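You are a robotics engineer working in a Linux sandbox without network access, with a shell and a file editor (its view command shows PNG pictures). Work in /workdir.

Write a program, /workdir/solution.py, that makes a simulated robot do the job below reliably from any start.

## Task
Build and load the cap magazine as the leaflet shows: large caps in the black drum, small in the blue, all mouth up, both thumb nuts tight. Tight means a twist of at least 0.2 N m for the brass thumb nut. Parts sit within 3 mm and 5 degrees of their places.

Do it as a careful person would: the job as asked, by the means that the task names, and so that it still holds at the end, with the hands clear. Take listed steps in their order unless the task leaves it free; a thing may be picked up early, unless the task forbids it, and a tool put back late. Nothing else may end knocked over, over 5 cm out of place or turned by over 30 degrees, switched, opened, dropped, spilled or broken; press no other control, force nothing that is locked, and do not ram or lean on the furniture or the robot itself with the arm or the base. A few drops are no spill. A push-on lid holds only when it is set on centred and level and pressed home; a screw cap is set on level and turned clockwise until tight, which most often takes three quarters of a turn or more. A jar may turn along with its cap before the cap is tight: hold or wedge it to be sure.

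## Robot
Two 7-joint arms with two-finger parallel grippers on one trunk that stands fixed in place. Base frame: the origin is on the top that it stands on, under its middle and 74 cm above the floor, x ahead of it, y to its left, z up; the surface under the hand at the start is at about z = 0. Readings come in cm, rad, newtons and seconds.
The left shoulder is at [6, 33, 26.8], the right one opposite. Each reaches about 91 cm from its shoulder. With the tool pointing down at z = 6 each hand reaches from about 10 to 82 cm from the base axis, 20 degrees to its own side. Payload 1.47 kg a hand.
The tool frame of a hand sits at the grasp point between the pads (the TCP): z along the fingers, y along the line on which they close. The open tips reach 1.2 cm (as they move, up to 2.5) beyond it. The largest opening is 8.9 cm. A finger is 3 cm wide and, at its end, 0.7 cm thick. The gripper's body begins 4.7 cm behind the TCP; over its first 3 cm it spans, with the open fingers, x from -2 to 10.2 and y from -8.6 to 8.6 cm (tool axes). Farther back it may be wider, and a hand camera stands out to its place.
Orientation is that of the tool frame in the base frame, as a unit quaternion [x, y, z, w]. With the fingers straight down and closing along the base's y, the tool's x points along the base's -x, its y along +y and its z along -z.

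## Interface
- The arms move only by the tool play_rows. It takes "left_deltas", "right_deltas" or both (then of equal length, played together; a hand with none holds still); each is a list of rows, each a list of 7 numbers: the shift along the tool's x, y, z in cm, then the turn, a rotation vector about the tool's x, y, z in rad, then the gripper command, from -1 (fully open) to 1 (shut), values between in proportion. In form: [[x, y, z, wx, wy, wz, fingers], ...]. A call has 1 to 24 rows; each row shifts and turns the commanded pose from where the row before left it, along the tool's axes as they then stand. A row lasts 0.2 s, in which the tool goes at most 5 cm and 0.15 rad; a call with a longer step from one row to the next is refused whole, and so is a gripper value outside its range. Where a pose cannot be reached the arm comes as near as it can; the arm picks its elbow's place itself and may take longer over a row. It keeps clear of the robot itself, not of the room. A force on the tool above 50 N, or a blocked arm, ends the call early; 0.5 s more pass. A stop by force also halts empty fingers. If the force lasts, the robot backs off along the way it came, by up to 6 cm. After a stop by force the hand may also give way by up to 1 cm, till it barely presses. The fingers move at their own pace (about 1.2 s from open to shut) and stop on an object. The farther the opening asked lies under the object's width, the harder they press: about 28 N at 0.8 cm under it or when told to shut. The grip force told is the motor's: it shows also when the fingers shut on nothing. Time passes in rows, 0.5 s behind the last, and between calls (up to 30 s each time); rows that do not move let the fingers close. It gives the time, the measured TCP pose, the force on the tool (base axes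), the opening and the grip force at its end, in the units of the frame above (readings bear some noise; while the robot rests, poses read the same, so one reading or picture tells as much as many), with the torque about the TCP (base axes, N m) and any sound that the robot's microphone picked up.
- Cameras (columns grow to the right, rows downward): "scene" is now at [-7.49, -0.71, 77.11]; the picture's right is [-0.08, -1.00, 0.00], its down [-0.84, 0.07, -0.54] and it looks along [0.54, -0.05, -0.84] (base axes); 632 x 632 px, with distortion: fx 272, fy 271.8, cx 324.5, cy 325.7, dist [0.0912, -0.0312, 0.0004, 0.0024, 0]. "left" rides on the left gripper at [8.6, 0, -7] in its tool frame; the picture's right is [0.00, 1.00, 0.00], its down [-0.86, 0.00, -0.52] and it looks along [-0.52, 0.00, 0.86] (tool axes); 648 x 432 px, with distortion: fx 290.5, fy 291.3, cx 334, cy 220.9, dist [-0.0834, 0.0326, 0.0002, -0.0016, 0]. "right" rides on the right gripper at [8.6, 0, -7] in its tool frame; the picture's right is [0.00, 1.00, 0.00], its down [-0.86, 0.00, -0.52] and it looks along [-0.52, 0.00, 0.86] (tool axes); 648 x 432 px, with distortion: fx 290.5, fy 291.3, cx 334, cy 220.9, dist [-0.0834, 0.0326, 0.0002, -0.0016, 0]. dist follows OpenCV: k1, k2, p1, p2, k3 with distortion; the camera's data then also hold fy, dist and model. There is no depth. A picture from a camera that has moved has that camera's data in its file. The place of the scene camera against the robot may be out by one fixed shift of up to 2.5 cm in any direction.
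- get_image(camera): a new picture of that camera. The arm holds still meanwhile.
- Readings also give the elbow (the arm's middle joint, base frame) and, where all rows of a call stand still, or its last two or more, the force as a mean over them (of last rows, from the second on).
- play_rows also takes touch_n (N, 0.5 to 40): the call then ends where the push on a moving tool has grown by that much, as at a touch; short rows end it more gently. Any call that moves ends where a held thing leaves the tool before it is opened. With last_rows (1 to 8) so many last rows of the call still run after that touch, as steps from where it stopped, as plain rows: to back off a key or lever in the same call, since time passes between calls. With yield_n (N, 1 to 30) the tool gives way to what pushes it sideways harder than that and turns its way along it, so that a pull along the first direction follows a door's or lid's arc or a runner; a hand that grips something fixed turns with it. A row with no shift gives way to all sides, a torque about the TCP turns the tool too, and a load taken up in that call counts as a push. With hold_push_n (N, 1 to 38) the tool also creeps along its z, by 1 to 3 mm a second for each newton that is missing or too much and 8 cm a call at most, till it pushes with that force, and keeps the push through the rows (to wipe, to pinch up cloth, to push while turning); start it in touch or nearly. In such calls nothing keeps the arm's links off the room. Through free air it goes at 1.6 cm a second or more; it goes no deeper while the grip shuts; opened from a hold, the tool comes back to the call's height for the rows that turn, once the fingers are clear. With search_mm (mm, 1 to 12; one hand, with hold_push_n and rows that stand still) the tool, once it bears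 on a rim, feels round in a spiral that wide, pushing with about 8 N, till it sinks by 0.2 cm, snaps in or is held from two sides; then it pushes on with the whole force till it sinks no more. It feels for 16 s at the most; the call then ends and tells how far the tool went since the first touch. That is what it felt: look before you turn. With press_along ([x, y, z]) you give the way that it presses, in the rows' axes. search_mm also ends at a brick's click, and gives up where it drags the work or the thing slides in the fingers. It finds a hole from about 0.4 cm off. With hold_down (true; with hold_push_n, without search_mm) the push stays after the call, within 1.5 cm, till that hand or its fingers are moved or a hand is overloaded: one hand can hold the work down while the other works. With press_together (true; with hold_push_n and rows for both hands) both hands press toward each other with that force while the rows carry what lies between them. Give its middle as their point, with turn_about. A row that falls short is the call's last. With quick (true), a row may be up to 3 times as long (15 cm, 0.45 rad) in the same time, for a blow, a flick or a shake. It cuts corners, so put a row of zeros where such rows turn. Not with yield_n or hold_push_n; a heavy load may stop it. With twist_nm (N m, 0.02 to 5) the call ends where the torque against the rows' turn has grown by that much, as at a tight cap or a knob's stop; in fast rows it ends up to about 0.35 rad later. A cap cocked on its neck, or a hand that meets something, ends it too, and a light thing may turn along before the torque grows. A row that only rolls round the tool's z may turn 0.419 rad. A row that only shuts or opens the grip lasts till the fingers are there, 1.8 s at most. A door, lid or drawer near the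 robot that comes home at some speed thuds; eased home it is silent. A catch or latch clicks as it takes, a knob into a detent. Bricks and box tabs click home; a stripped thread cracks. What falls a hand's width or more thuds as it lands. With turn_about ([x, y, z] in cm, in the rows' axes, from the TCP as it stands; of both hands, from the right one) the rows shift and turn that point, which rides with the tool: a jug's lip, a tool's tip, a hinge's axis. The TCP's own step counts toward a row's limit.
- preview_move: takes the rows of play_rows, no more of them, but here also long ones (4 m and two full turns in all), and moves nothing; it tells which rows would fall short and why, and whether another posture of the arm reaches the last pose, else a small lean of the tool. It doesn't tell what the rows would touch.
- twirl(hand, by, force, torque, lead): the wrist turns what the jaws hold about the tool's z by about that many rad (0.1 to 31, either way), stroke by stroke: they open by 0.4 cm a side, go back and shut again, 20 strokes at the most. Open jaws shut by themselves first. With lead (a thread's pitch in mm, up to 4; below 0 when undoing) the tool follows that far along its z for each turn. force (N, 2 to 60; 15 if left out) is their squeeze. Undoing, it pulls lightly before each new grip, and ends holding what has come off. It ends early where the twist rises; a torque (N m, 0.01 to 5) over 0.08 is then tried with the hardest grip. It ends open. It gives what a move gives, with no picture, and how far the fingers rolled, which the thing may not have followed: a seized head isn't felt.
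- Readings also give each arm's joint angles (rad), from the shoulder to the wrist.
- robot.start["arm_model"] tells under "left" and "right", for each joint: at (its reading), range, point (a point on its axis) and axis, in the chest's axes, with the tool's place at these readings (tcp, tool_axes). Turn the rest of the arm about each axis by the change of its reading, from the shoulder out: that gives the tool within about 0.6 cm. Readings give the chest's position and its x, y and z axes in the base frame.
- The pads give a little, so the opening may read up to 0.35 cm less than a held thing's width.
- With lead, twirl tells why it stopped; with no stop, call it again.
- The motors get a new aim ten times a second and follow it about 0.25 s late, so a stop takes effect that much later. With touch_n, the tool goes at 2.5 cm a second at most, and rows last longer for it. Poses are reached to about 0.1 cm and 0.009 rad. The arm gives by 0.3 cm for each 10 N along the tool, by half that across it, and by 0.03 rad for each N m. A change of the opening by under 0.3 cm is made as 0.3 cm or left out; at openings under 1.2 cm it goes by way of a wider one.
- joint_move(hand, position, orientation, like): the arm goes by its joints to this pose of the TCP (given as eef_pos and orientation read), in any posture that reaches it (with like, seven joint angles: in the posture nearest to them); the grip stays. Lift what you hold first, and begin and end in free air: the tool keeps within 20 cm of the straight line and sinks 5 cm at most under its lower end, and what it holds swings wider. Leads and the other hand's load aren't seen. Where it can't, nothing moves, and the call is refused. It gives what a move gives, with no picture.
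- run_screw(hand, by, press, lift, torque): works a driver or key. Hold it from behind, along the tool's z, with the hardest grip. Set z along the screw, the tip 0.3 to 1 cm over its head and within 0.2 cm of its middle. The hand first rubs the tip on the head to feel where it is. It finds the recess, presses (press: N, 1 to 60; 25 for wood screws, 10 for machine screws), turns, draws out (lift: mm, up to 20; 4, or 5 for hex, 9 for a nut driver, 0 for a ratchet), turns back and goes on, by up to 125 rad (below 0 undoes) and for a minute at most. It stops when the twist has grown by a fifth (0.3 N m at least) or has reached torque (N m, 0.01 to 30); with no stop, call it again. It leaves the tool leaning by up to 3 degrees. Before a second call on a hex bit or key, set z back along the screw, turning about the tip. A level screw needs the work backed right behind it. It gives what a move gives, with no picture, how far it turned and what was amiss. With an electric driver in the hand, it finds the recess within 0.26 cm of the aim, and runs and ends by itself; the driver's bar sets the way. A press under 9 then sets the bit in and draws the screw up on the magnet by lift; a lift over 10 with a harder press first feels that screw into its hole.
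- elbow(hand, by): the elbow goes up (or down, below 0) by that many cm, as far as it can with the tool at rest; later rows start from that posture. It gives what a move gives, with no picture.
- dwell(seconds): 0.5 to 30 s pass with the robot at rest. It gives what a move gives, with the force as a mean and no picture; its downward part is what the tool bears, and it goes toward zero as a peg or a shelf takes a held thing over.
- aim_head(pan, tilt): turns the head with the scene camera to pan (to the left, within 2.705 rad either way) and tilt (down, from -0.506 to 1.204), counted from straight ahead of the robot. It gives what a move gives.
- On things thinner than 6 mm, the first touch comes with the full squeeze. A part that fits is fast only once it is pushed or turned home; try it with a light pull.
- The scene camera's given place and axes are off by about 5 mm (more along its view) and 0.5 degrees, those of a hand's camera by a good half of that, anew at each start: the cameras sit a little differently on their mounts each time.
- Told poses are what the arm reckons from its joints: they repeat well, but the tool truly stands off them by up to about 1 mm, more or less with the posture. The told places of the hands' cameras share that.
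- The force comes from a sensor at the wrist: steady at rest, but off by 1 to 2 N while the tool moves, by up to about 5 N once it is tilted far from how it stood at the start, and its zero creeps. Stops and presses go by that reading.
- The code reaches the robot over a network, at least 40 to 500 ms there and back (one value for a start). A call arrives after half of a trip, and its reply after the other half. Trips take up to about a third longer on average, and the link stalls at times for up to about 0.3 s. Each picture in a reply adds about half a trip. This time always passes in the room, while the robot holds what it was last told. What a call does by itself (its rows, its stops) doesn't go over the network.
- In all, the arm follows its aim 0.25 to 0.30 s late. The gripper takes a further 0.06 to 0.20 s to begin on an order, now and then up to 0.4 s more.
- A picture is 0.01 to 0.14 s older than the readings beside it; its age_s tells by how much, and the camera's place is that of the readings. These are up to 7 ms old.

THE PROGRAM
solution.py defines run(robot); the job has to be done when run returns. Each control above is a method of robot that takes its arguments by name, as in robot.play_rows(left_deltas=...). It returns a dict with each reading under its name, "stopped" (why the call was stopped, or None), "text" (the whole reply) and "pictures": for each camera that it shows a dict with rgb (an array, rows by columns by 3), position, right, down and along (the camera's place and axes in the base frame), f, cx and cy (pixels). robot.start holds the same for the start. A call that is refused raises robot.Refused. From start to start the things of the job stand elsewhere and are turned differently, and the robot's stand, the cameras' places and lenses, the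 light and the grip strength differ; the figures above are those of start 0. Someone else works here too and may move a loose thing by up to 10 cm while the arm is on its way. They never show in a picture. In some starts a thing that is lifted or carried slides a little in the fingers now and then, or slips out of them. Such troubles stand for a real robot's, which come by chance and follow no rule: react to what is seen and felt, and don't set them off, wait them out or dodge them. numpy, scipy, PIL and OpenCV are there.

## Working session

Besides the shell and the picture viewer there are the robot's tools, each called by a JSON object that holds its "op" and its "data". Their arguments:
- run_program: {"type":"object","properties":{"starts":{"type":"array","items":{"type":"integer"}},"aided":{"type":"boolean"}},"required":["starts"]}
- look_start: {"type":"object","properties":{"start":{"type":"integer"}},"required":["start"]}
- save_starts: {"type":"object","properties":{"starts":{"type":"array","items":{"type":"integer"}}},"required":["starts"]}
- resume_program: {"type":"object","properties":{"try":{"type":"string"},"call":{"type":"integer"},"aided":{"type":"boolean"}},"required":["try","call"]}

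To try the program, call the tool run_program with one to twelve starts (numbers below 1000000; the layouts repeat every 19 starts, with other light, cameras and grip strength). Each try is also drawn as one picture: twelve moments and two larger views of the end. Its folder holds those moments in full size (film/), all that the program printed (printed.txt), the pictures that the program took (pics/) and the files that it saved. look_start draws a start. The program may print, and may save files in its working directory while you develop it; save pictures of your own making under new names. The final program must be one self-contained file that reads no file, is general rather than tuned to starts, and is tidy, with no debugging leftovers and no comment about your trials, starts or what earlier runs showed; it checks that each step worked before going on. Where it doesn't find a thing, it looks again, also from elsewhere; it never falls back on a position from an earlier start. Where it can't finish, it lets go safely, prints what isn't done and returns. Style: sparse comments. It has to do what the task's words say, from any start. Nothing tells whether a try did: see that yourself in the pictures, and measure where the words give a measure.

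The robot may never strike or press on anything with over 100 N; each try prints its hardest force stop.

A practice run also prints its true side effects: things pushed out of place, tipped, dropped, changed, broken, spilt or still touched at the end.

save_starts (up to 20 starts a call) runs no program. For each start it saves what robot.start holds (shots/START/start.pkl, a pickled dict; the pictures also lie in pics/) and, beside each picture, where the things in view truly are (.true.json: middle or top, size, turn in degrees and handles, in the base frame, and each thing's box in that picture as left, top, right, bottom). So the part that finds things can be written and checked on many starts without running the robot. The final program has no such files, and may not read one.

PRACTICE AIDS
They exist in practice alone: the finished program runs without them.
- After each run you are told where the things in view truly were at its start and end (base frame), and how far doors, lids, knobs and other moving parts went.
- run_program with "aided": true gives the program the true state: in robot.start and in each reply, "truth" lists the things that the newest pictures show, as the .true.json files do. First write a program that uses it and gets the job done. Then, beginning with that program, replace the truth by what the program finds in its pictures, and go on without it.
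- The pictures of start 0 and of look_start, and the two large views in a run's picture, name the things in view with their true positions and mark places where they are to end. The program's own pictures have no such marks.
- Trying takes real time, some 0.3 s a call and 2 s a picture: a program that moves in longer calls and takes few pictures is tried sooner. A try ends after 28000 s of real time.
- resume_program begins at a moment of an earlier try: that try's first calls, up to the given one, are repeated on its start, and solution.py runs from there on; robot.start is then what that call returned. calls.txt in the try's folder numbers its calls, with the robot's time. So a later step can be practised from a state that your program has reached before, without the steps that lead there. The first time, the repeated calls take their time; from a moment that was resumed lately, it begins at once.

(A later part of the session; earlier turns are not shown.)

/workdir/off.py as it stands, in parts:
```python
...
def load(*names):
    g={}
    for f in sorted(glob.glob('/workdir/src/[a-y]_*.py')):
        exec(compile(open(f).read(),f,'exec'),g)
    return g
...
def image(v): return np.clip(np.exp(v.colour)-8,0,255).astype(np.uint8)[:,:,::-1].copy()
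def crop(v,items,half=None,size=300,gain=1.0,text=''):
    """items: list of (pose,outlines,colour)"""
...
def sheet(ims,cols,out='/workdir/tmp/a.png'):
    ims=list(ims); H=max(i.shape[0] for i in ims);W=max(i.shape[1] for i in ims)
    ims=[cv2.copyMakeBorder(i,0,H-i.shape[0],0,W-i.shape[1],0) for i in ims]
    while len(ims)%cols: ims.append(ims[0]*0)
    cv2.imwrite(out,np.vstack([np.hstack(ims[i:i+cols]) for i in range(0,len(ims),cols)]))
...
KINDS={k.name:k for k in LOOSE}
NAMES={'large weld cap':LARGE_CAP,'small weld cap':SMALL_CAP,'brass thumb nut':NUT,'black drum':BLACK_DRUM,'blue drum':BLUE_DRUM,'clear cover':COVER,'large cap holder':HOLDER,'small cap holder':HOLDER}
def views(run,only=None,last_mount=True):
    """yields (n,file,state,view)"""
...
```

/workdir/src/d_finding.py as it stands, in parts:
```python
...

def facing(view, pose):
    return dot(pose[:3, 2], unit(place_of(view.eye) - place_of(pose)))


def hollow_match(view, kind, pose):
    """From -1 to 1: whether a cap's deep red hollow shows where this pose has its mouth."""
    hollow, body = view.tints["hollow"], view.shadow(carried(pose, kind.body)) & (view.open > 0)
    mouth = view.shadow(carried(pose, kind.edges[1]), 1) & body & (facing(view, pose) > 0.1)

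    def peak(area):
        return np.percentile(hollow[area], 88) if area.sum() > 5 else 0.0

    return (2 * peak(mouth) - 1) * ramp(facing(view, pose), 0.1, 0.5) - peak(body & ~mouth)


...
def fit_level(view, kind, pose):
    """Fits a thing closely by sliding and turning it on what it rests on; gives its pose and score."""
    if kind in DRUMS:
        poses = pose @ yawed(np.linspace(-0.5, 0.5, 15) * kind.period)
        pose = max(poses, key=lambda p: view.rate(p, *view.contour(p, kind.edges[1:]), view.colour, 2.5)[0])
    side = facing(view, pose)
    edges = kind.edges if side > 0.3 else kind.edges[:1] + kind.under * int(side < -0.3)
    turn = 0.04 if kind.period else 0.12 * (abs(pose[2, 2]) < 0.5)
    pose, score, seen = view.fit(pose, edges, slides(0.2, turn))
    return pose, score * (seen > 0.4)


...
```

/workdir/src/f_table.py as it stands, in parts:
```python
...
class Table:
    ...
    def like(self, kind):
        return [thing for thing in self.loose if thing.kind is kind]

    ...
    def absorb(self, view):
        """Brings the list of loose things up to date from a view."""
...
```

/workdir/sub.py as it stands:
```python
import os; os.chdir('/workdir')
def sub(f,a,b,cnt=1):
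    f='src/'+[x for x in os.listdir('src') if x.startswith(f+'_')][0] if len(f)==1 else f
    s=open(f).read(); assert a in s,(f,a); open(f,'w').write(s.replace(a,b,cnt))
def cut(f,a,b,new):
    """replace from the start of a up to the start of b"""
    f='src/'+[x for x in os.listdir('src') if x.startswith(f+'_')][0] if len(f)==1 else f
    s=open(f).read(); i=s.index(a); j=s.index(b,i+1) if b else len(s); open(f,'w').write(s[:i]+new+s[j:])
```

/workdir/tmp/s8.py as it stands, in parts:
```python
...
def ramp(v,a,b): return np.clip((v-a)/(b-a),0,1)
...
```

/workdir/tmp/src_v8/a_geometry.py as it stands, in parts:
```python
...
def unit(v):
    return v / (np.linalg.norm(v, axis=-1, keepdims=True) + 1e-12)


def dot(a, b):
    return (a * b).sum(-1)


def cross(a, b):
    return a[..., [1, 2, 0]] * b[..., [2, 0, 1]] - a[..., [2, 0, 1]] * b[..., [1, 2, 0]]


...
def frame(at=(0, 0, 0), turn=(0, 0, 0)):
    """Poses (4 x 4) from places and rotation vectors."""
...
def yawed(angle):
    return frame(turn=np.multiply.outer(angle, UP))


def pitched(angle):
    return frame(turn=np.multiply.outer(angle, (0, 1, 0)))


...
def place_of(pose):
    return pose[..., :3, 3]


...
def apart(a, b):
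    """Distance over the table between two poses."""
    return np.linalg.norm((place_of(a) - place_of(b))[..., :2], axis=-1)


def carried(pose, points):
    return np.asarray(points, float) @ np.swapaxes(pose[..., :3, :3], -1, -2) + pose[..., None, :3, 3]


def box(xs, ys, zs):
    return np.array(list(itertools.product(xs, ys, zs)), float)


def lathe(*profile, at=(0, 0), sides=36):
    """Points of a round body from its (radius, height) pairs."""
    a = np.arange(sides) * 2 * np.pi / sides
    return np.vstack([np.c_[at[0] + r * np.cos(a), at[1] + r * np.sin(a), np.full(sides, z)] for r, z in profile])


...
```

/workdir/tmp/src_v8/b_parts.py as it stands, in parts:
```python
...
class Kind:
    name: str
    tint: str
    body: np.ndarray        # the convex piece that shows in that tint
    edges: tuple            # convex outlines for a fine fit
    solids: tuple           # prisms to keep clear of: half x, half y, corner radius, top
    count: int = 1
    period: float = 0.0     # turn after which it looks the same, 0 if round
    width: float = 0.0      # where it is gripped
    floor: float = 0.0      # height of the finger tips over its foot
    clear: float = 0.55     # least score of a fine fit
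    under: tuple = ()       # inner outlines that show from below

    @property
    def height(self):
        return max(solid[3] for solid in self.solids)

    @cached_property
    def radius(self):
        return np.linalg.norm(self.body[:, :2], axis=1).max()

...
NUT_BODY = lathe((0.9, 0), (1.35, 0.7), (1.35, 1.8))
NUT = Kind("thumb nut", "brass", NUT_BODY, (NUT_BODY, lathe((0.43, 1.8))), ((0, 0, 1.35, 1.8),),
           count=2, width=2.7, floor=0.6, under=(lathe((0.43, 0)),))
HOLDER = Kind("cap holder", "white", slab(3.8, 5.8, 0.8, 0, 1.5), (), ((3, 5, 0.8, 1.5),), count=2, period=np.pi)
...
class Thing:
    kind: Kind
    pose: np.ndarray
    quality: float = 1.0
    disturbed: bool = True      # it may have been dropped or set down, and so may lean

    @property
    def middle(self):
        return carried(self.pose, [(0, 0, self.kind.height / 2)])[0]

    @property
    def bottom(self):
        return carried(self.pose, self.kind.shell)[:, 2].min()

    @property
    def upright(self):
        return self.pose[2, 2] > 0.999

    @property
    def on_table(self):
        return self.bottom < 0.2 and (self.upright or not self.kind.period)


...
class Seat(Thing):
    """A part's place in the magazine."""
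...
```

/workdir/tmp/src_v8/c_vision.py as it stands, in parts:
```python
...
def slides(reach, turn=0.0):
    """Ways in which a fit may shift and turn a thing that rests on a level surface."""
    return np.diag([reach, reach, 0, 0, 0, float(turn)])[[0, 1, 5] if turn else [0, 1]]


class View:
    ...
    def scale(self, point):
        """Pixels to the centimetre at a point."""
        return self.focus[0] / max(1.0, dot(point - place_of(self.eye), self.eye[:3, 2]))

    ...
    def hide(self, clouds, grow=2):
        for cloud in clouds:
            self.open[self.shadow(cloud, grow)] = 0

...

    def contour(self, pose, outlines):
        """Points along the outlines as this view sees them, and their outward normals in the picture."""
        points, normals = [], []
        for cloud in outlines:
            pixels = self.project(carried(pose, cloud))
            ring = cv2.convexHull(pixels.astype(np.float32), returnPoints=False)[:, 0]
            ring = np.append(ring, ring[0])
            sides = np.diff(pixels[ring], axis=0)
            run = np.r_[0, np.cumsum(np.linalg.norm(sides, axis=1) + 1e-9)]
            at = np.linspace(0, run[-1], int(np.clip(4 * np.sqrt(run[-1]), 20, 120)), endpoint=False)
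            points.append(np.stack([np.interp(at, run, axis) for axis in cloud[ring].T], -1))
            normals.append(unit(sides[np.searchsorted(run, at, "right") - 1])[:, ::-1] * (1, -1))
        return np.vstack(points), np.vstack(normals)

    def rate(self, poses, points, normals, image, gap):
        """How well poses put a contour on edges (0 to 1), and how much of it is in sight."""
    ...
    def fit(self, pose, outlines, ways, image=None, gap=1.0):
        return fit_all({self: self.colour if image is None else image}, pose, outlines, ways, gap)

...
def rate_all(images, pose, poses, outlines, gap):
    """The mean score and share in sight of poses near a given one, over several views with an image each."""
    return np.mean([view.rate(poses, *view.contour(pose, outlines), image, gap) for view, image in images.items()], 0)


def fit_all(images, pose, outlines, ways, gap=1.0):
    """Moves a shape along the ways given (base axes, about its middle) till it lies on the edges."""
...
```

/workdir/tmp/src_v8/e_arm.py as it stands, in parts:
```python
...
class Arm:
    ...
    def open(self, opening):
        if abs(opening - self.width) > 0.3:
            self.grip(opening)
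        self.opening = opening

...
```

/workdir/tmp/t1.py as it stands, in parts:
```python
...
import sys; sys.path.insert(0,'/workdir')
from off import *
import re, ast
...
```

View /workdir/tmp/a.png

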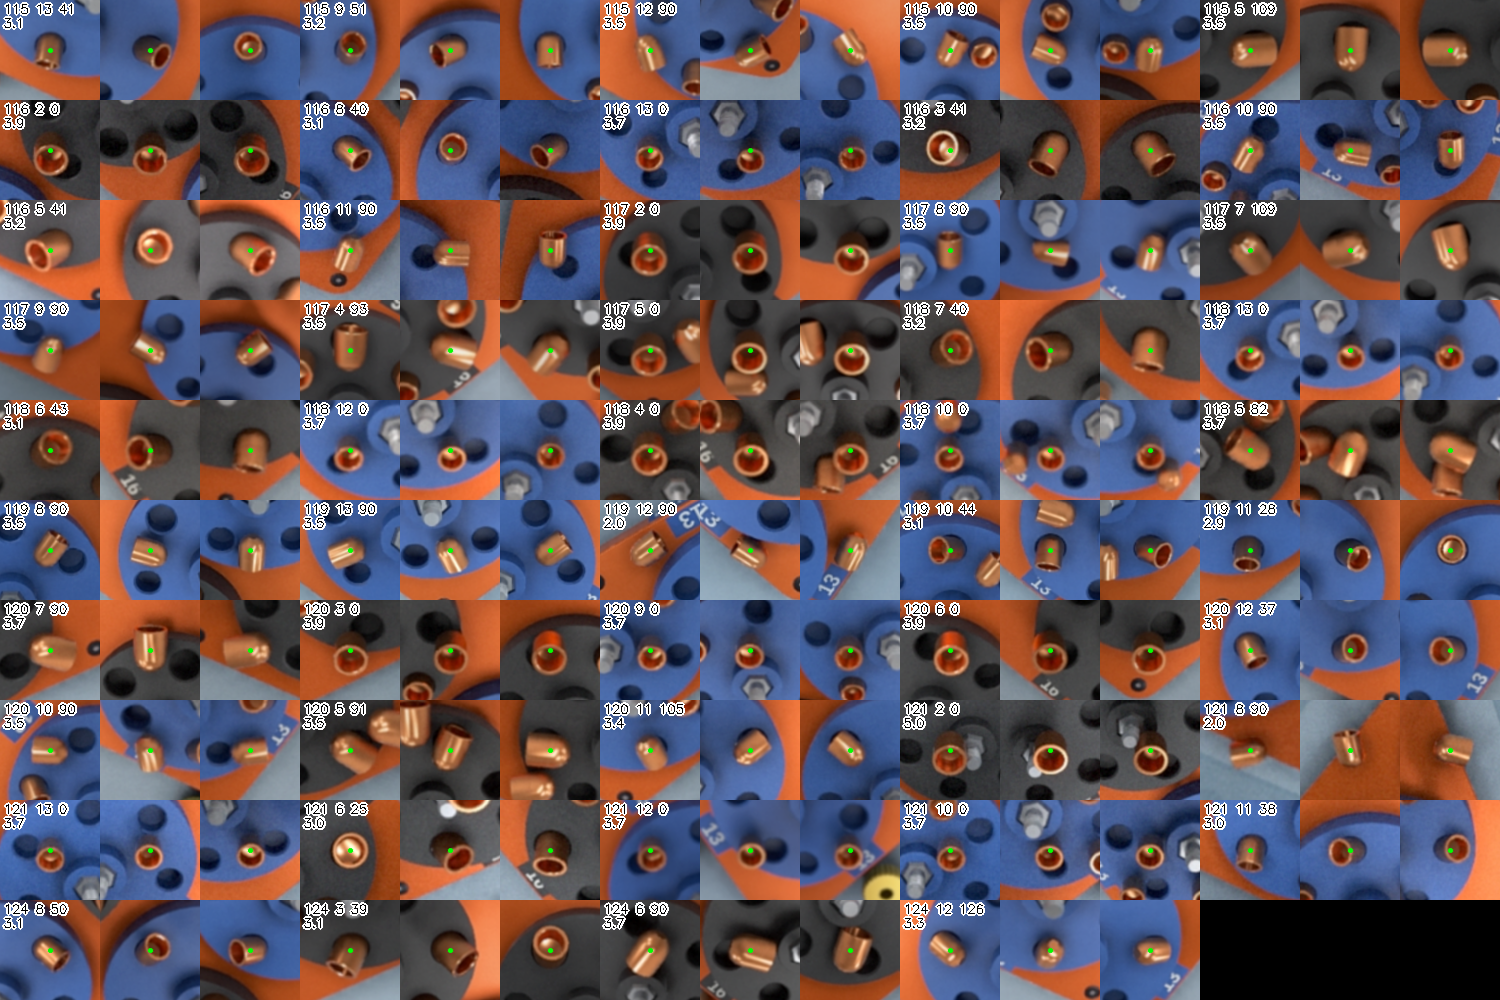

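```bash
cd /workdir; cat > tmp/t2.py <<'EOF'
import sys; sys.path.insert(0,'/workdir')
from off import *
CASES=pickle.load(open('tmp/t1.pkl','rb'))
exec(open('tmp/tum.py').read())
ims=[]; E=[]
for ci,c in enumerate(CASES):
    t=c['t']; kind=NAMES[t['name']]
    seated=t['tilt']<20 and t['centre'][2]<2.95
    if seated and ci%4: continue
    V=[]
    for n,f,s,v in views(c['run'],set(c['ns'])):
        if not V:
            tb=Table(s['bench'],s['bench']@s['leaflet']); tb.seats=[Seat(KINDS[k],p,mouth=m,filled=fl and i<2) for i,(k,p,m,fl) in enumerate(s['seats'])]
            tb.loose=[Thing(KINDS[k],p,q) for k,p,q in s['loose'] if abs(p[2,3])<.2 and p[2,2]>.99]
            for seat in tb.seats[2:14]:
                seat.filled=any(np.linalg.norm(o['centre']-seat.middle)<.35 and o['tilt']<20 for o in c['others'])
        tb.absorb(v); V.append(v)
    single=min(tb.like(kind),key=lambda x:np.linalg.norm(x.middle-t['centre']),default=None)
    t0=time.time(); th=find_tumbled(V,kind,c['near']*(1,1,0)); dt=time.time()-t0
    o=min([t]+c['others'],key=lambda o:np.linalg.norm(th.middle-o['centre']))
    d=th.middle-o['centre']; tilt=np.degrees(np.arccos(np.clip(th.pose[2,2],-1,1)))
    ds=single.middle-t['centre'] if single else np.zeros(3)+9
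    bad=np.linalg.norm(d[:2])>.25 or abs(d[2])>.35 or abs(tilt-o['tilt'])>20
    print(ci,c['run'][-3:],c['k'],'seated' if seated else '','OTHER' if o is not t else '',o['name'][:5],o['tilt'],o['centre'][2],'| d',d,'tilt %.0f q %.2f'%(tilt,th.quality),'t %.1f'%dt,'| single',ds,single and round(np.degrees(np.arccos(single.pose[2,2]))),'BAD' if bad else '',flush=True)
    if bad or '-a' in sys.argv:
        for v in V: ims.append(crop(v,[(th.pose,[kind.body,kind.edges[1]],(0,255,0))],half=2.4*v.scale(th.middle),size=125,gain=1.2,text=f"{ci} {o['tilt']} q{th.quality:.2f}"))
if ims: sheet(ims,12)
EOF
cat > tmp/tum.py <<'EOF'
def find_tumbled(views, kind, near):
    """A cap or nut that has fallen onto something near a place and may lean any way, as several views show it."""
    shades, colours = ({view: image(view) for view in views} for image in (lambda v: v.tints["metal"], lambda v: v.colour))
    shifts, turns = np.split(np.eye(6), 2)
    axes = yawed(np.arange(30) * 2.4) @ pitched(np.arccos(np.linspace(1, -1, 30))) @ frame((0, 0, -kind.height / 2))
    ball = carried(axes, [(0, 0, kind.height / 2 + 1.1 * kind.radius)])[:, 0]
    steps = np.arange(-7, 7, 0.35)
    poses = frame(near + box(steps, steps, np.arange(2, 6, 0.35)))
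    scores, seen = rate_all(shades, frame(near), poses, [ball], 0.3 * views[0].scale(near))
    scores, fits = scores * (seen > 0.55), []

    def merit(pose):
        edges = np.mean([view.rate(pose, *view.contour(pose, outlines(view, kind, pose)), view.colour, 1.0)[0] for view in views])
        return edges + 0.1 * np.mean([hollow_match(view, kind, pose) for view in views])
    for _ in range(2):
        centre = poses[scores.argmax()]
        scores[apart(poses, centre) < 1.5] = 0
        rough = [fit_all(shades, centre @ axis, [kind.body], 0.4 * shifts, 1.2) for axis in axes]
        for pose, _, _ in sorted(rough, key=lambda fit: -fit[1])[:8]:
            for size in (2, 1, 0.5):
                for ways in (0.2 * turns @ np.kron(np.eye(2), pose[:3, :3].T), 0.12 * shifts):
                    pose, score, seen = fit_all(colours, pose, [kind.body], size * ways[:3 - int(ways[0, 3:].any())])
            fits.append((merit(pose), pose))
    score, pose = max(fits, key=lambda fit: fit[0])
    return Thing(kind, pose, score)

def outlines(view, kind, pose):
    side = facing(view, pose)
    return kind.edges if side > 0.3 else kind.edges[:1] + kind.under * int(side < -0.3)
EOF
sed -i 's/^from off import \*/from off import *\nimport off; del image/' tmp/t2.py; timeout 560 python tmp/t2.py
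```

```text
0 115 2 seated  large 0 2.7 | d [-5.42 -5.21 -1.3 ] tilt 120 q 0.43 t 5.4 | single [ 0.84 16.4  -1.7 ] 0 BAD
3 115 13   small 41 3.1 | d [-0.01  0.07 -0.17] tilt 41 q 0.86 t 2.9 | single [ 0.07 -0.25  0.5 ] 180 
4 115 9   small 51 3.2 | d [ 0.05 -0.09 -0.16] tilt 36 q 0.75 t 3.0 | single [ 0.03 -0.28  0.25] 90 
6 115 12  OTHER small 41 3.1 | d [-0.11  0.06 -0.2 ] tilt 29 q 0.81 t 3.9 | single [-0.03 -0.04 -0.05] 90 
8 115 10   small 90 3.5 | d [ 0.01 -0.02  0.09] tilt 93 q 0.79 t 4.5 | single [-0.01  0.37  0.1 ] 180 
9 115 5   large 109 3.5 | d [ 0.02 -0.02  0.02] tilt 115 q 0.79 t 3.1 | single [0.17 0.14 0.3 ] 180 
10 116 2   large 0 3.9 | d [-0.03  0.    0.02] tilt 1 q 0.86 t 3.0 | single [-0.09  0.03 -0.1 ] 0 
11 116 8   small 40 3.1 | d [-0.06 -0.15 -0.13] tilt 44 q 0.90 t 2.9 | single [ 0.05 -0.26  0.35] 90 
12 116 13   small 0 3.7 | d [-0.06 -0.03  0.1 ] tilt 1 q 0.87 t 3.0 | single [-0.15  0.12 -0.1 ] 0 
13 116 3   large 41 3.2 | d [ 0.04  0.04 -0.13] tilt 42 q 0.89 t 4.7 | single [-9.89 11.17 -2.2 ] 0 
16 116 12 seated OTHER small 0 3.7 | d [-0.07 -0.01  0.02] tilt 2 q 0.87 t 3.0 | single [ 1.67 -0.01  0.8 ] 0 
17 116 10  OTHER small 0 3.7 | d [-0.08  0.04  0.14] tilt 4 q 0.86 t 2.9 | single [-0.05  0.08 -0.05] 90 
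18 116 5  OTHER large 41 3.2 | d [ 0.02  0.   -0.18] tilt 46 q 0.87 t 3.1 | single [-10.16   7.87  -2.4 ] 90 
19 116 11  OTHER small 40 3.1 | d [-0.04 -0.15 -0.05] tilt 43 q 0.90 t 3.3 | single [-0.11  0.07 -0.05] 90 
20 117 2   large 0 3.9 | d [ 0.05 -0.06 -0.04] tilt 1 q 0.85 t 3.8 | single [ 0.07 -0.04 -0.1 ] 0 
21 117 8   small 90 3.5 | d [ 0.11 -0.02  0.13] tilt 99 q 0.78 t 3.6 | single [ 0.02 -0.07 -0.05] 90 
22 117 7   large 109 3.5 | d [ 0.11 -0.01 -0.  ] tilt 115 q 0.78 t 4.6 | single [0.31 0.26 0.3 ] 180 
24 117 3 seated OTHER large 109 3.5 | d [ 0.09 -0.01  0.01] tilt 113 q 0.77 t 4.8 | single [-3.03  5.12  0.9 ] 90 
25 117 9   small 90 3.5 | d [ 0.04 -0.05  0.08] tilt 95 q 0.75 t 3.0 | single [ 0.02 -0.08 -0.05] 90 
27 117 4  OTHER large 0 3.9 | d [ 0.05 -0.06 -0.04] tilt 1 q 0.80 t 3.4 | single [ 0.07 -0.07  0.1 ] 90 
28 117 10 seated OTHER small 82 3.5 | d [ 0.02 -0.02  0.09] tilt 92 q 0.80 t 2.9 | single [ 1.72 -0.47  0.65] 90 
29 117 5   large 0 3.9 | d [ 0.09 -0.01  0.01] tilt 0 q 0.90 t 3.8 | single [-1.25  1.31 -0.3 ] 90 
32 118 7   large 40 3.2 | d [ 0.04 -0.14 -0.16] tilt 44 q 0.81 t 4.2 | single [ 0.21 -0.29  0.6 ] 180 
33 118 13   small 0 3.7 | d [ 0.04 -0.21  0.22] tilt 22 q 0.82 t 4.5 | single [ 0.05  0.05 -0.1 ] 0 BAD
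35 118 6  OTHER large 40 3.2 | d [-0.06 -0.16 -0.12] tilt 47 q 0.83 t 4.1 | single [3.2  1.51 0.7 ] 180 
36 118 12   small 0 3.7 | d [-0.03 -0.05  0.05] tilt 1 q 0.85 t 4.5 | single [-0.03 -0.04 -0.1 ] 0 
37 118 4  OTHER large 40 3.2 | d [-0.   -0.05 -0.3 ] tilt 36 q 0.79 t 5.1 | single [-0.22  2.06 -0.3 ] 90 
38 118 10   small 0 3.7 | d [-0.   -0.05  0.1 ] tilt 2 q 0.85 t 4.7 | single [-0.35  0.64 -0.1 ] 180 
39 118 5   large 82 3.7 | d [ 0.04 -0.01  0.06] tilt 91 q 0.81 t 5.4 | single [-0.04  0.05 -0.1 ] 90 
40 119 2 seated  large 0 2.7 | d [-4.7  -4.47  0.05] tilt 135 q 0.39 t 5.7 | single [-8.6   2.36 -1.7 ] 0 BAD
41 119 8   small 90 3.5 | d [-0.06 -0.07  0.09] tilt 91 q 0.80 t 4.8 | single [-0.22  0.28  0.1 ] 180 
43 119 13  OTHER small 90 3.5 | d [-0.07 -0.09  0.1 ] tilt 92 q 0.77 t 4.9 | single [-0.07 -0.02 -0.05] 90 
44 119 3 seated OTHER small 90 3.5 | d [0.04 0.07 0.04] tilt 159 q 0.67 t 4.4 | single [-1.91 15.16 -1.7 ] 0 BAD
47 119 12  OTHER small 90 3.5 | d [-0.03 -0.06  0.09] tilt 94 q 0.80 t 4.4 | single [ 4.01 -0.11  1.45] 90 
48 119 4 seated OTHER small 90 3.5 | d [-0.06  0.02 -0.08] tilt 165 q 0.62 t 4.0 | single [-2.12 31.91 -1.7 ] 0 BAD
49 119 10  OTHER small 90 3.5 | d [-0.05 -0.08  0.11] tilt 95 q 0.80 t 4.3 | single [ 0.15 -0.22  0.35] 90 
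51 119 11  OTHER small 90 3.5 | d [ 0.01 -0.04  0.15] tilt 101 q 0.77 t 3.1 | single [-4.68 -0.79  0.55] 90 
52 120 2 seated  large 0 2.7 | d [5.38 5.27 1.9 ] tilt 44 q 0.44 t 3.8 | single [ 8.45  5.68 -1.7 ] 0 BAD
54 120 7   large 90 3.7 | d [ 0.01 -0.02  0.05] tilt 93 q 0.75 t 3.3 | single [ 0.13 -0.06 -0.1 ] 90 
55 120 3   large 0 3.9 | d [ 0.06  0.02 -0.07] tilt 4 q 0.77 t 3.2 | single [ 0.06  0.01 -0.1 ] 0 
56 120 9  OTHER large 0 3.9 | d [ 0.28 -0.05  0.14] tilt 22 q 0.73 t 4.5 | single [ 0.04  0.1  -0.1 ] 0 BAD
57 120 6  OTHER large 0 3.9 | d [0.03 0.01 0.3 ] tilt 175 q 0.79 t 4.9 | single [ 5.65  1.81 -1.7 ] 90 BAD
58 120 12   small 37 3.1 | d [-0.1   0.01 -0.22] tilt 38 q 0.89 t 4.3 | single [ 0.08 -0.2   0.35] 90 
60 120 10  OTHER small 37 3.1 | d [-0.06  0.08 -0.09] tilt 42 q 0.87 t 2.9 | single [ 0.03 -0.04 -0.05] 90 
61 120 5   large 91 3.5 | d [0.02 0.05 0.04] tilt 92 q 0.80 t 3.9 | single [0.06 0.01 0.1 ] 90 
62 120 11  OTHER small 0 3.7 | d [0.05 0.03 0.04] tilt 1 q 0.88 t 3.1 | single [0.07 0.03 0.05] 90 
63 121 2   large 0 5.0 | d [ 0.    0.05 -0.08] tilt 8 q 0.87 t 3.7 | single [-0.26 -0.61 -1.2 ] 0 
64 121 8   small 90 2.0 | d [ 0.06  0.05 -0.08] tilt 98 q 0.71 t 3.2 | single [-6.26  5.47  1.6 ] 180 
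66 121 13  OTHER small 90 2.0 | d [ 0.23 -0.07 -0.06] tilt 143 q 0.71 t 3.7 | single [ 0.16  0.1  -0.1 ] 0 BAD
68 121 6  OTHER large 0 5.0 | d [ 0.03 -0.02 -0.05] tilt 1 q 0.91 t 3.0 | single [-7.4 -5.4 -2.2] 90 
69 121 12   small 0 3.7 | d [-0.08 -0.14  0.33] tilt 33 q 0.81 t 3.0 | single [ 0.03  0.08 -0.1 ] 0 BAD
71 121 10   small 0 3.7 | d [0.28 0.23 0.17] tilt 28 q 0.87 t 2.7 | single [-0.    0.02 -0.1 ] 0 BAD
72 121 5 seated OTHER large 0 5.0 | d [ 0.06  0.01 -0.03] tilt 6 q 0.88 t 4.8 | single [-13.62  -5.65  -1.9 ] 90 
73 121 11   small 38 3.0 | d [ 0.01  0.08 -0.22] tilt 31 q 0.84 t 4.3 | single [0.72 0.51 0.6 ] 0 
75 124 8   small 50 3.1 | d [-0.05 -0.02 -0.06] tilt 49 q 0.87 t 4.1 | single [ 0.11 -0.26  0.35] 90 
76 124 3   large 39 3.1 | d [ 0.13 -0.13 -0.25] tilt 25 q 0.76 t 5.0 | single [ 0.14 -0.26  0.7 ] 180 
78 124 6   large 90 3.7 | d [-0.05  0.03  0.1 ] tilt 92 q 0.83 t 3.3 | single [-0.12  0.07 -0.1 ] 90 
79 124 12  OTHER small 40 3.1 | d [-0.03 -0.08 -0.03] tilt 43 q 0.90 t 4.4 | single [-0.33  0.1   0.15] 90 
80 124 4 seated OTHER large 90 3.7 | d [-0.09  0.01  0.16] tilt 94 q 0.85 t 3.3 | single [1.13 3.46 1.1 ] 180 
```

```bash
cd /workdir; cat > tmp/ed.py <<'EOF'
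import sys; sys.path.insert(0,'/workdir')
from sub import *
sub('b','''    edges: tuple            # convex outlines for a fine fit
''','''    edges: tuple            # convex outlines for a fine fit; a flat one shows only from its own side
''')
sub('b','''    under: tuple = ()       # inner outlines that show from below
''','')
sub('b','''NUT = Kind("thumb nut", "brass", NUT_BODY, (NUT_BODY, lathe((0.43, 1.8))), ((0, 0, 1.35, 1.8),),
           count=2, width=2.7, floor=0.6, under=(lathe((0.43, 0)),))''','''NUT = Kind("thumb nut", "brass", NUT_BODY, (NUT_BODY, lathe((0.43, 1.8)), lathe((0.43, 0))), ((0, 0, 1.35, 1.8),),
           count=2, width=2.7, floor=0.6)''')
sub('b','''    disturbed: bool = True      # it may have been dropped or set down, and so may lean
''','''    disturbed: bool = True      # it may have been dropped or set down, and so may lean
    located: bool = False       # it was fitted to several views at once
''')
sub('c','''    def contour(self, pose, outlines):
        """Points along the outlines as this view sees them, and their outward normals in the picture."""
        points, normals = [], []
        for cloud in outlines:
''','''    def facing(self, pose):
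        return dot(pose[:3, 2], unit(place_of(self.eye) - place_of(pose)))

    def contour(self, pose, outlines):
        """Points along the outlines as this view sees them, and their outward normals in the picture."""
        points, normals = [], []
        for cloud in outlines:
            if points and not np.ptp(cloud[:, 2]) and self.facing(pose) * (1 if cloud[0, 2] else -1) < 0.3:
                continue
''')
sub('d','''def facing(view, pose):
    return dot(pose[:3, 2], unit(place_of(view.eye) - place_of(pose)))


''','')
sub('d','(facing(view, pose) > 0.1)','(view.facing(pose) > 0.1)')
sub('d','ramp(facing(view, pose), 0.1, 0.5)','ramp(view.facing(pose), 0.1, 0.5)')
sub('d','''    side = facing(view, pose)
    edges = kind.edges if side > 0.3 else kind.edges[:1] + kind.under * int(side < -0.3)
''','')
sub('d','view.fit(pose, edges, slides(0.2, turn))','view.fit(pose, kind.edges, slides(0.2, turn))')
EOF
python tmp/ed.py; grep -n "facing\|under\b" src/*.py tmp/mock.py | cut -c1-140
cat > tmp/tum.py <<'EOF'
def find_tumbled(views, kind, near):
    """A cap that has fallen onto something near a place and may lean any way, as several views show it."""
    shades, colours = {view: view.tints["metal"] for view in views}, {view: view.colour for view in views}
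    shifts, turns = np.split(np.eye(6), 2)
    stances = yawed(np.arange(40) * 2.4) @ pitched(np.arccos(np.linspace(1, -1, 40)))
    steps = np.arange(-7, 7, 0.35)
    centres = frame(near + box(steps, steps, np.arange(2, 6, 0.35)))
    ball = 1.1 * kind.radius * stances[:, :3, 2]
    scores, seen = rate_all(shades, frame(near), centres, [ball], 0.3 * views[0].scale(near))
    scores, fits = scores * (seen > 0.55), []

    def judged(pose, score, seen):
        return score * (seen > 0.55) + W * np.mean([hollow_match(view, kind, pose) for view in views]), pose

    for _ in range(2):
        centre = centres[scores.argmax()]
        scores[apart(centres, centre) < 1.5] = 0
        starts = centre @ stances @ frame((0, 0, -kind.height / 2))
        rough = [judged(*fit_all(shades, start, [kind.body], 0.4 * shifts, 1.2)) for start in starts]
        for _, pose in sorted(rough, key=lambda fit: -fit[0])[:6]:
            for size, ways in itertools.product((2, 1, 0.5), (0.12 * shifts, 0.2 * turns)):
                pose, score, seen = fit_all(colours, pose, kind.edges, size * ways)
            fits.append(judged(pose, score, seen))
    score, pose = max(fits, key=lambda fit: fit[0])
    return Thing(kind, pose, score, located=True)
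W=0.12
EOF
python - <<'EOF'
s=open('/workdir/tmp/t2.py').read()
s=s.replace("        tb.absorb(v); V.append(v)","""        v.hide([np.array(o['centre'])+NAMES[o['name']].radius*1.15*unit(np.random.randn(200,3)) for o in c['others'] if not (o['tilt']<20 and o['centre'][2]<2.95)])
        tb.absorb(v); V.append(v)""")
s=s.replace("    print(ci,","    E.append((np.linalg.norm(d[:2]),d[2],tilt-o['tilt'],th.quality,seated))\n    if bad or o is not t or th.quality<.72: print(ci,")
s+="E=np.array(E); print(np.percentile(E[E[:,4]==0],[0,5,50,95,100],axis=0).round(2))\n"
open('/workdir/tmp/t2.py','w').write(s)
EOF
timeout 570 python tmp/t2.py
```

```text
src/c_vision.py:107:    def facing(self, pose):
src/c_vision.py:114:            if points and not np.ptp(cloud[:, 2]) and self.facing(pose) * (1 if cloud[0, 2] else -1) < 0.3:
src/d_finding.py:69:    mouth = view.shadow(carried(pose, kind.edges[1]), 1) & body & (view.facing(pose) > 0.1)
src/d_finding.py:74:    return (2 * peak(mouth) - 1) * ramp(view.facing(pose), 0.1, 0.5) - peak(body & ~mouth)
src/d_finding.py:141:def find_things(view, kinds, floor_under):
src/d_finding.py:142:    """The things of these kinds in a view; floor_under gives a pixel's floor, or None to pass it over."""
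src/d_finding.py:156:                floor = floor_under(pixel) if depth.max() > 2 else None
src/f_table.py:77:    def floor_under(self, view, pixel):
src/f_table.py:130:        self.merge(view, find_things(view, kinds, lambda pixel: self.floor_under(view, pixel)))
src/i_handle.py:22:    """Level frames under the middle of a part, with x the way that it leans."""
0 115 2 seated  large 0 2.7 | d [-5.36 -5.07 -1.13] tilt 125 q 0.42 t 7.1 | single [ 0.84 16.4  -1.7 ] 0 BAD
6 115 12   small 90 3.5 | d [-0.07 -0.05  0.13] tilt 95 q 0.70 t 4.5 | single [-0.03 -0.04 -0.05] 90 
16 116 12 seated  small 8 2.8 | d [ 0.48 -1.43 -2.04] tilt 158 q 0.62 t 6.1 | single [ 11.2  -12.79  -2.  ] 0 BAD
24 117 3 seated  large 1 2.7 | d [ 0.76  0.25 -0.52] tilt 151 q 0.54 t 4.5 | single [-2.74 29.68 -1.7 ] 0 BAD
28 117 10 seated OTHER large 0 3.9 | d [ 1.25 -0.07 -1.61] tilt 92 q 0.61 t 4.0 | single [  3.62 -26.58  -2.  ] 0 BAD
32 118 7   large 40 3.2 | d [-0.81  5.65 -2.27] tilt 1 q 0.85 t 6.0 | single [ 0.21 -0.29  0.6 ] 180 BAD
33 118 13   small 0 3.7 | d [ 0.19 -0.25  0.09] tilt 24 q 0.86 t 6.1 | single [ 0.05  0.05 -0.1 ] 0 BAD
37 118 4   large 0 3.9 | d [ 0.31 -0.24  0.16] tilt 24 q 0.84 t 6.9 | single [11.39 24.5  -2.9 ] 0 BAD
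38 118 10   small 0 3.7 | d [-0.1   0.27  0.15] tilt 26 q 0.87 t 7.3 | single [-0.42  0.67 -0.25] 90 BAD
40 119 2 seated  large 0 2.7 | d [-8.42  2.32 -1.57] tilt 6 q 0.85 t 9.1 | single [-8.6   2.36 -1.7 ] 0 BAD
44 119 3 seated  large 0 2.7 | d [ 0.36 -0.32 -0.22] tilt 174 q 0.58 t 8.0 | single [-1.91 15.16 -1.7 ] 0 BAD
48 119 4 seated  large 6 2.7 | d [-0.59  0.37  1.74] tilt 153 q 0.47 t 7.5 | single [-2.12 31.91 -1.7 ] 0 BAD
52 120 2 seated  large 0 2.7 | d [5.46 5.25 1.18] tilt 16 q 0.50 t 8.8 | single [ 8.45  5.68 -1.7 ] 0 BAD
55 120 3   large 0 3.9 | d [0.05 0.01 0.54] tilt 179 q 0.70 t 8.0 | single [ 0.06  0.01 -0.1 ] 0 BAD
64 121 8   small 90 2.0 | d [ 0.04  0.04 -0.07] tilt 97 q 0.72 t 6.6 | single [-25.1   -9.51  -1.2 ] 0 
66 121 13   small 0 3.7 | d [0.4  0.11 0.18] tilt 37 q 0.86 t 6.3 | single [ 0.16  0.1  -0.1 ] 0 BAD
71 121 10   small 0 3.7 | d [0.35 0.17 0.21] tilt 29 q 0.89 t 6.3 | single [-0.01 -0.01 -0.1 ] 0 BAD
72 121 5 seated  large 0 2.7 | d [0.41 0.26 0.06] tilt 161 q 0.59 t 6.6 | single [-13.62  -5.65  -1.9 ] 90 BAD
76 124 3  OTHER large 2 2.7 | d [-6.94  2.66 -1.57] tilt 18 q 0.85 t 6.0 | single [ 0.14 -0.26  0.7 ] 180 BAD
```

View /workdir/tmp/a.png

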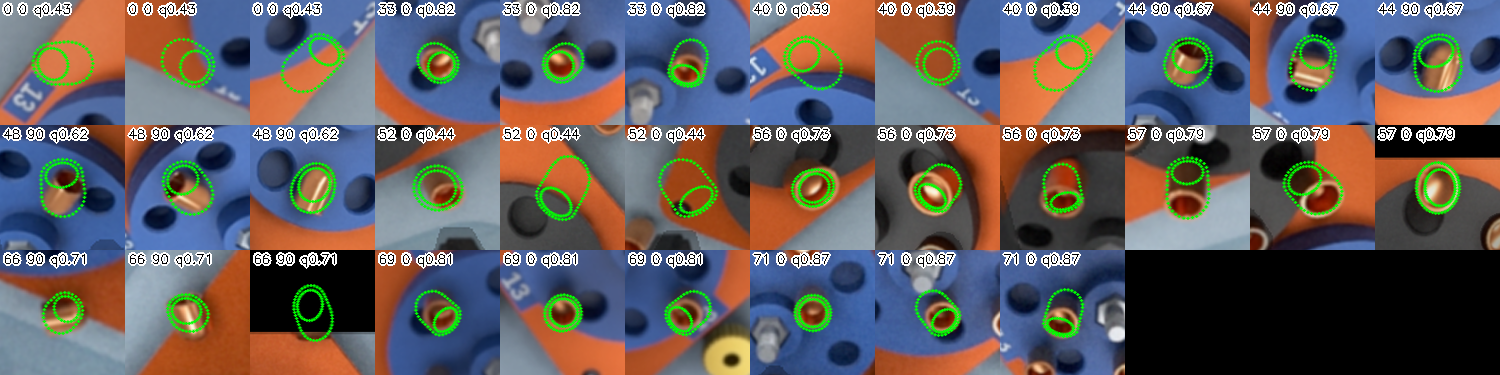

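```bash
cd /workdir; cat > tmp/tum.py <<'EOF'
def find_tumbled(views, kind, near):
    """A cap that has fallen onto something near a place and may lean any way, as several views show it."""
    shades, colours = {view: view.tints["metal"] for view in views}, {view: view.colour for view in views}
    shifts, turns = np.split(np.eye(6), 2)
    stances = yawed(np.arange(30) * 2.4) @ pitched(np.arccos(np.linspace(1, -1, 30)))
    steps = np.arange(-7, 7, 0.35)
    centres = frame(near + box(steps, steps, np.arange(2, 6, 0.35)))
    ball = 1.1 * kind.radius * stances[:, :3, 2]
    scores, seen = rate_all(shades, frame(near), centres, [ball], 0.3 * views[0].scale(near))
    scores, fits = scores * (seen > 0.55), []

    def judged(pose, score, seen):
        return score * (seen > 0.55) + W * np.mean([hollow_match(view, kind, pose) for view in views]), pose

    for _ in range(NP):
        centre = centres[scores.argmax()]
        scores[apart(centres, centre) < 1.5] = 0
        starts = centre @ stances @ frame((0, 0, -kind.height / 2))
        rough = [judged(*fit_all(shades, start, [kind.body], 0.4 * shifts, 1.2)) for start in starts]
        for _, pose in rough[:1] + sorted(rough[1:], key=lambda fit: -fit[0])[:5]:
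            for size in (2, 1, 0.5):
                about_mouth = np.c_[cross(0.5 * kind.height * pose[:3, 2], np.eye(3)), np.eye(3)]
                for ways in (0.15 * shifts, 0.2 * about_mouth):
                    pose, score, seen = fit_all(colours, pose, kind.edges, size * ways)
            fits.append(judged(pose, score, seen))
    score, pose = max(fits, key=lambda fit: fit[0])
    return Thing(kind, pose, score, located=True)
W=0.12; NP=2
EOF
python - <<'EOF'
s=open('/workdir/tmp/t2.py').read()
s=s.replace("        tb.absorb(v); V.append(v)","""        tb.absorb(v); V.append(v)
        v.hide([carried(x.pose,x.kind.body) for x in tb.loose if x.on_table and not x.kind.period])""")
s=s.replace("    if seated and ci%4: continue","    if seated and ci%4 or ci%2!=int(sys.argv[1]): continue").replace("sheet(ims,12)","sheet(ims,12,f'tmp/a{sys.argv[1]}.png')")
open('/workdir/tmp/t2.py','w').write(s)
EOF
export OMP_NUM_THREADS=1 OPENBLAS_NUM_THREADS=1; (timeout 570 python tmp/t2.py 0 > tmp/o0 2>&1 &  timeout 570 python tmp/t2.py 1 > tmp/o1 2>&1; wait); cat tmp/o0 tmp/o1
```

```text
0 115 2 seated  large 0 2.7 | d [-5.62 -5.16 -1.49] tilt 111 q 0.42 t 6.8 | single [ 0.84 16.4  -1.7 ] 0 BAD
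6 115 12   small 90 3.5 | d [-0.06 -0.03  0.11] tilt 95 q 0.69 t 5.7 | single [-0.03 -0.04 -0.05] 90 
16 116 12 seated OTHER small 0 3.7 | d [ 1.22 -1.34 -2.05] tilt 154 q 0.67 t 4.6 | single [ 11.2  -12.79  -2.  ] 0 BAD
24 117 3 seated OTHER large 0 3.9 | d [-1.97  1.32 -1.15] tilt 113 q 0.63 t 5.1 | single [-2.74 29.68 -1.7 ] 0 BAD
28 117 10 seated  small 11 2.8 | d [-0.04  0.07  1.01] tilt 139 q 0.53 t 3.7 | single [  3.62 -26.58  -2.  ] 0 BAD
38 118 10   small 0 3.7 | d [-0.25  0.17  0.09] tilt 20 q 0.88 t 3.8 | single [-0.42  0.67 -0.25] 90 BAD
40 119 2 seated  large 0 2.7 | d [ 5.39 -5.95 -0.03] tilt 118 q 0.40 t 4.3 | single [-8.6   2.36 -1.7 ] 0 BAD
44 119 3 seated  large 0 2.7 | d [ 0.41 -0.35 -0.31] tilt 175 q 0.59 t 4.2 | single [-1.91 15.16 -1.7 ] 0 BAD
48 119 4 seated  large 6 2.7 | d [-0.25 -0.48  0.25] tilt 112 q 0.51 t 4.1 | single [-2.12 31.91 -1.7 ] 0 BAD
52 120 2 seated  large 0 2.7 | d [-5.29 -5.32 -1.07] tilt 139 q 0.48 t 4.8 | single [ 8.45  5.68 -1.7 ] 0 BAD
64 121 8   small 90 2.0 | d [ 0.06  0.05 -0.09] tilt 99 q 0.71 t 5.6 | single [-25.1   -9.51  -1.2 ] 0 
72 121 5 seated OTHER large 0 2.7 | d [ 2.59 -2.14 -0.06] tilt 169 q 0.58 t 6.4 | single [-13.62  -5.65  -1.9 ] 90 BAD
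80 124 4 seated  large 6 2.7 | d [-3.29  1.34 -0.81] tilt 107 q 0.61 t 5.6 | single [-11.01  27.61  -1.7 ] 0 BAD
[[ 0.02 -0.11 -0.66  0.69  0.  ]
 [ 0.02 -0.1   0.53  0.71  0.  ]
 [ 0.08 -0.02  1.83  0.86  0.  ]
 [ 0.18  0.12  8.6   0.91  0.  ]
 [ 0.31  0.13 20.29  0.93  0.  ]]
27 117 4   large 93 3.5 | d [ 0.01 -0.04 -0.04] tilt 86 q 0.70 t 4.2 | single [ 0.07 -0.07  0.1 ] 90 
47 119 12  OTHER small 90 3.5 | d [ 1.38 -1.01 -1.  ] tilt 158 q 0.74 t 3.5 | single [ -8.03 -11.    -1.2 ] 0 BAD
[[ 0.02 -1.   -6.95  0.7   0.  ]
 [ 0.03 -0.17 -2.94  0.74  0.  ]
 [ 0.06 -0.01  2.56  0.83  0.  ]
 [ 0.16  0.14 13.98  0.94  0.  ]
 [ 1.71  0.19 67.93  0.95  0.  ]]
```

```bash
cd /workdir; grep -v "^\[" runs/035_start100/log.txt | grep -n "DROPPING" | cut -c1-200; grep -v "^\[" runs/035_start100/log.txt | awk '/DROPPING/{c++} c>=2' | head -40 | cut -c1-210
```

```text
68:  DROPPING large cap [-1.52  0.81  0.64] False ODD []
107:  DROPPING large cap [-0.08 -0.26  0.79] False ODD [('large', [3.1, 3.8, 2.7], 6)]
  DROPPING large cap [-0.08 -0.26  0.79] False ODD [('large', [3.1, 3.8, 2.7], 6)]
  TROUBLE in advance: scripted drop
  plan large cap [26.43  1.44  1.  ] ('right', np.float64(1.69), '[26.43  1.44  3.31] yaw -0.0 tilt 0.0', '')
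  absorb: [0, 0, 1, 2, 2, 4, 6] odd [] unseen 240
  examine large cap [26.43  1.45  0.  ] yaw -0.0 tilt 0.0 0.78 moved 0.01 TRUE large weld cap d=[ 0.07 -0.05  0.  ] dyaw 0.0 tilt 0
  plan large cap [26.43  1.45  1.  ] ('right', np.float64(1.48), '[26.43  1.45  3.31] yaw -0.0 tilt 0.0', '')
  held large cap fit shift [0. 0. 0.] 0.0 TRUE large weld cap d=[ 0.03  0.02 -0.02] dyaw 0.0 tilt 1
  TROUBLE in advance: the large cap does not go into its place
  free place 0.008003933130461459 [20.94 -2.51 -0.06] yaw -30.2 tilt 0.0
  absorb: [0, 0, 1, 2, 2, 4, 6] odd [] unseen 214
  plan large cap [20.86 -2.68  1.  ] ('right', np.float64(1.03), '[20.86 -2.68  3.31] yaw -30.0 tilt 0.0', '')
  absorb: [0, 0, 1, 2, 2, 4, 6] odd [] unseen 214
  examine large cap [20.83 -2.69  0.  ] yaw -0.0 tilt 0.0 0.73 moved 0.03 TRUE large weld cap d=[ 0.07 -0.01  0.  ] dyaw 0.0 tilt 0
  plan large cap [20.83 -2.69  1.  ] ('right', np.float64(1.03), '[20.83 -2.69  3.31] yaw -30.0 tilt 0.0', '')
  steadied TRUE large weld cap d=[ 0.07 -0.01  0.  ] dyaw 0.0 tilt 0
  held large cap fit shift [0. 0. 0.] 0.0 TRUE large weld cap d=[ 0.08  0.02 -0.  ] dyaw 0.0 tilt 1
  TROUBLE in advance: the large cap does not go into its place
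  free place 0.0034851947464522087 [51.16 15.12 -0.06] yaw -15.0 tilt 0.0
  absorb: [0, 0, 1, 2, 2, 4, 6] odd [] unseen 201
  plan large cap [51.39 15.31  1.  ] ('right', np.float64(0.8), '[51.39 15.31  3.31] yaw -45.0 tilt 0.0', '')
  absorb: [0, 0, 1, 2, 2, 4, 6] odd [] unseen 201
  examine large cap [51.39 15.34  0.  ] yaw -0.0 tilt 0.0 0.75 moved 0.03 TRUE large weld cap d=[ 0.01 -0.04  0.  ] dyaw 0.0 tilt 0
  plan large cap [51.39 15.34  1.  ] ('right', np.float64(0.8), '[51.39 15.34  3.31] yaw -45.0 tilt 0.0', '')
  steadied TRUE large weld cap d=[ 0.01 -0.04  0.  ] dyaw 0.0 tilt 0
  held large cap fit shift [0. 0. 0.] 0.0 TRUE large weld cap d=[0.1  0.03 0.  ] dyaw 0.0 tilt 0
  TROUBLE in advance: the large cap does not go into its place
  free place 1.131310643257695e-16 [ 44.68 -23.8   -0.06] yaw -30.0 tilt 0.0
  absorb: [0, 0, 1, 2, 2, 4, 6] odd [] unseen 196
  plan large cap [ 44.76 -23.89   1.  ] ('right', np.float64(0.92), '[ 44.76 -23.89   3.31] yaw -75.0 tilt 0.0', '')
  absorb: [0, 0, 1, 2, 2, 4, 6] odd [] unseen 196
  examine large cap [ 44.74 -23.82   0.  ] yaw -0.0 tilt 0.0 0.72 moved 0.08 TRUE large weld cap d=[ 0.06 -0.08  0.  ] dyaw 0.0 tilt 0
  plan large cap [ 44.74 -23.82   1.  ] ('right', np.float64(0.92), '[ 44.74 -23.82   3.31] yaw -75.0 tilt 0.0', '')
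  steadied TRUE large weld cap d=[ 0.06 -0.08  0.  ] dyaw 0.0 tilt 0
  held large cap fit shift [0. 0. 0.] 0.0 TRUE large weld cap d=[ 0.07  0.04 -0.01] dyaw 0.0 tilt 0
  TROUBLE in advance: the large cap does not go into its place
  free place 0.0008502336094218023 [ 41.68 -23.76  -0.06] yaw 0.0 tilt 0.0
  absorb: [0, 0, 1, 2, 2, 4, 6] odd [] unseen 195
  plan large cap [ 41.74 -23.7    1.  ] ('right', np.float64(0.97), '[ 41.74 -23.7    3.31] yaw -75.0 tilt 0.0', '')
  absorb: [0, 0, 1, 2, 2, 4, 6] odd [] unseen 195
  examine large cap [ 41.72 -23.67   0.  ] yaw -0.0 tilt 0.0 0.72 moved 0.03 TRUE large weld cap d=[ 0.08 -0.13  0.  ] dyaw 0.0 tilt 0
```

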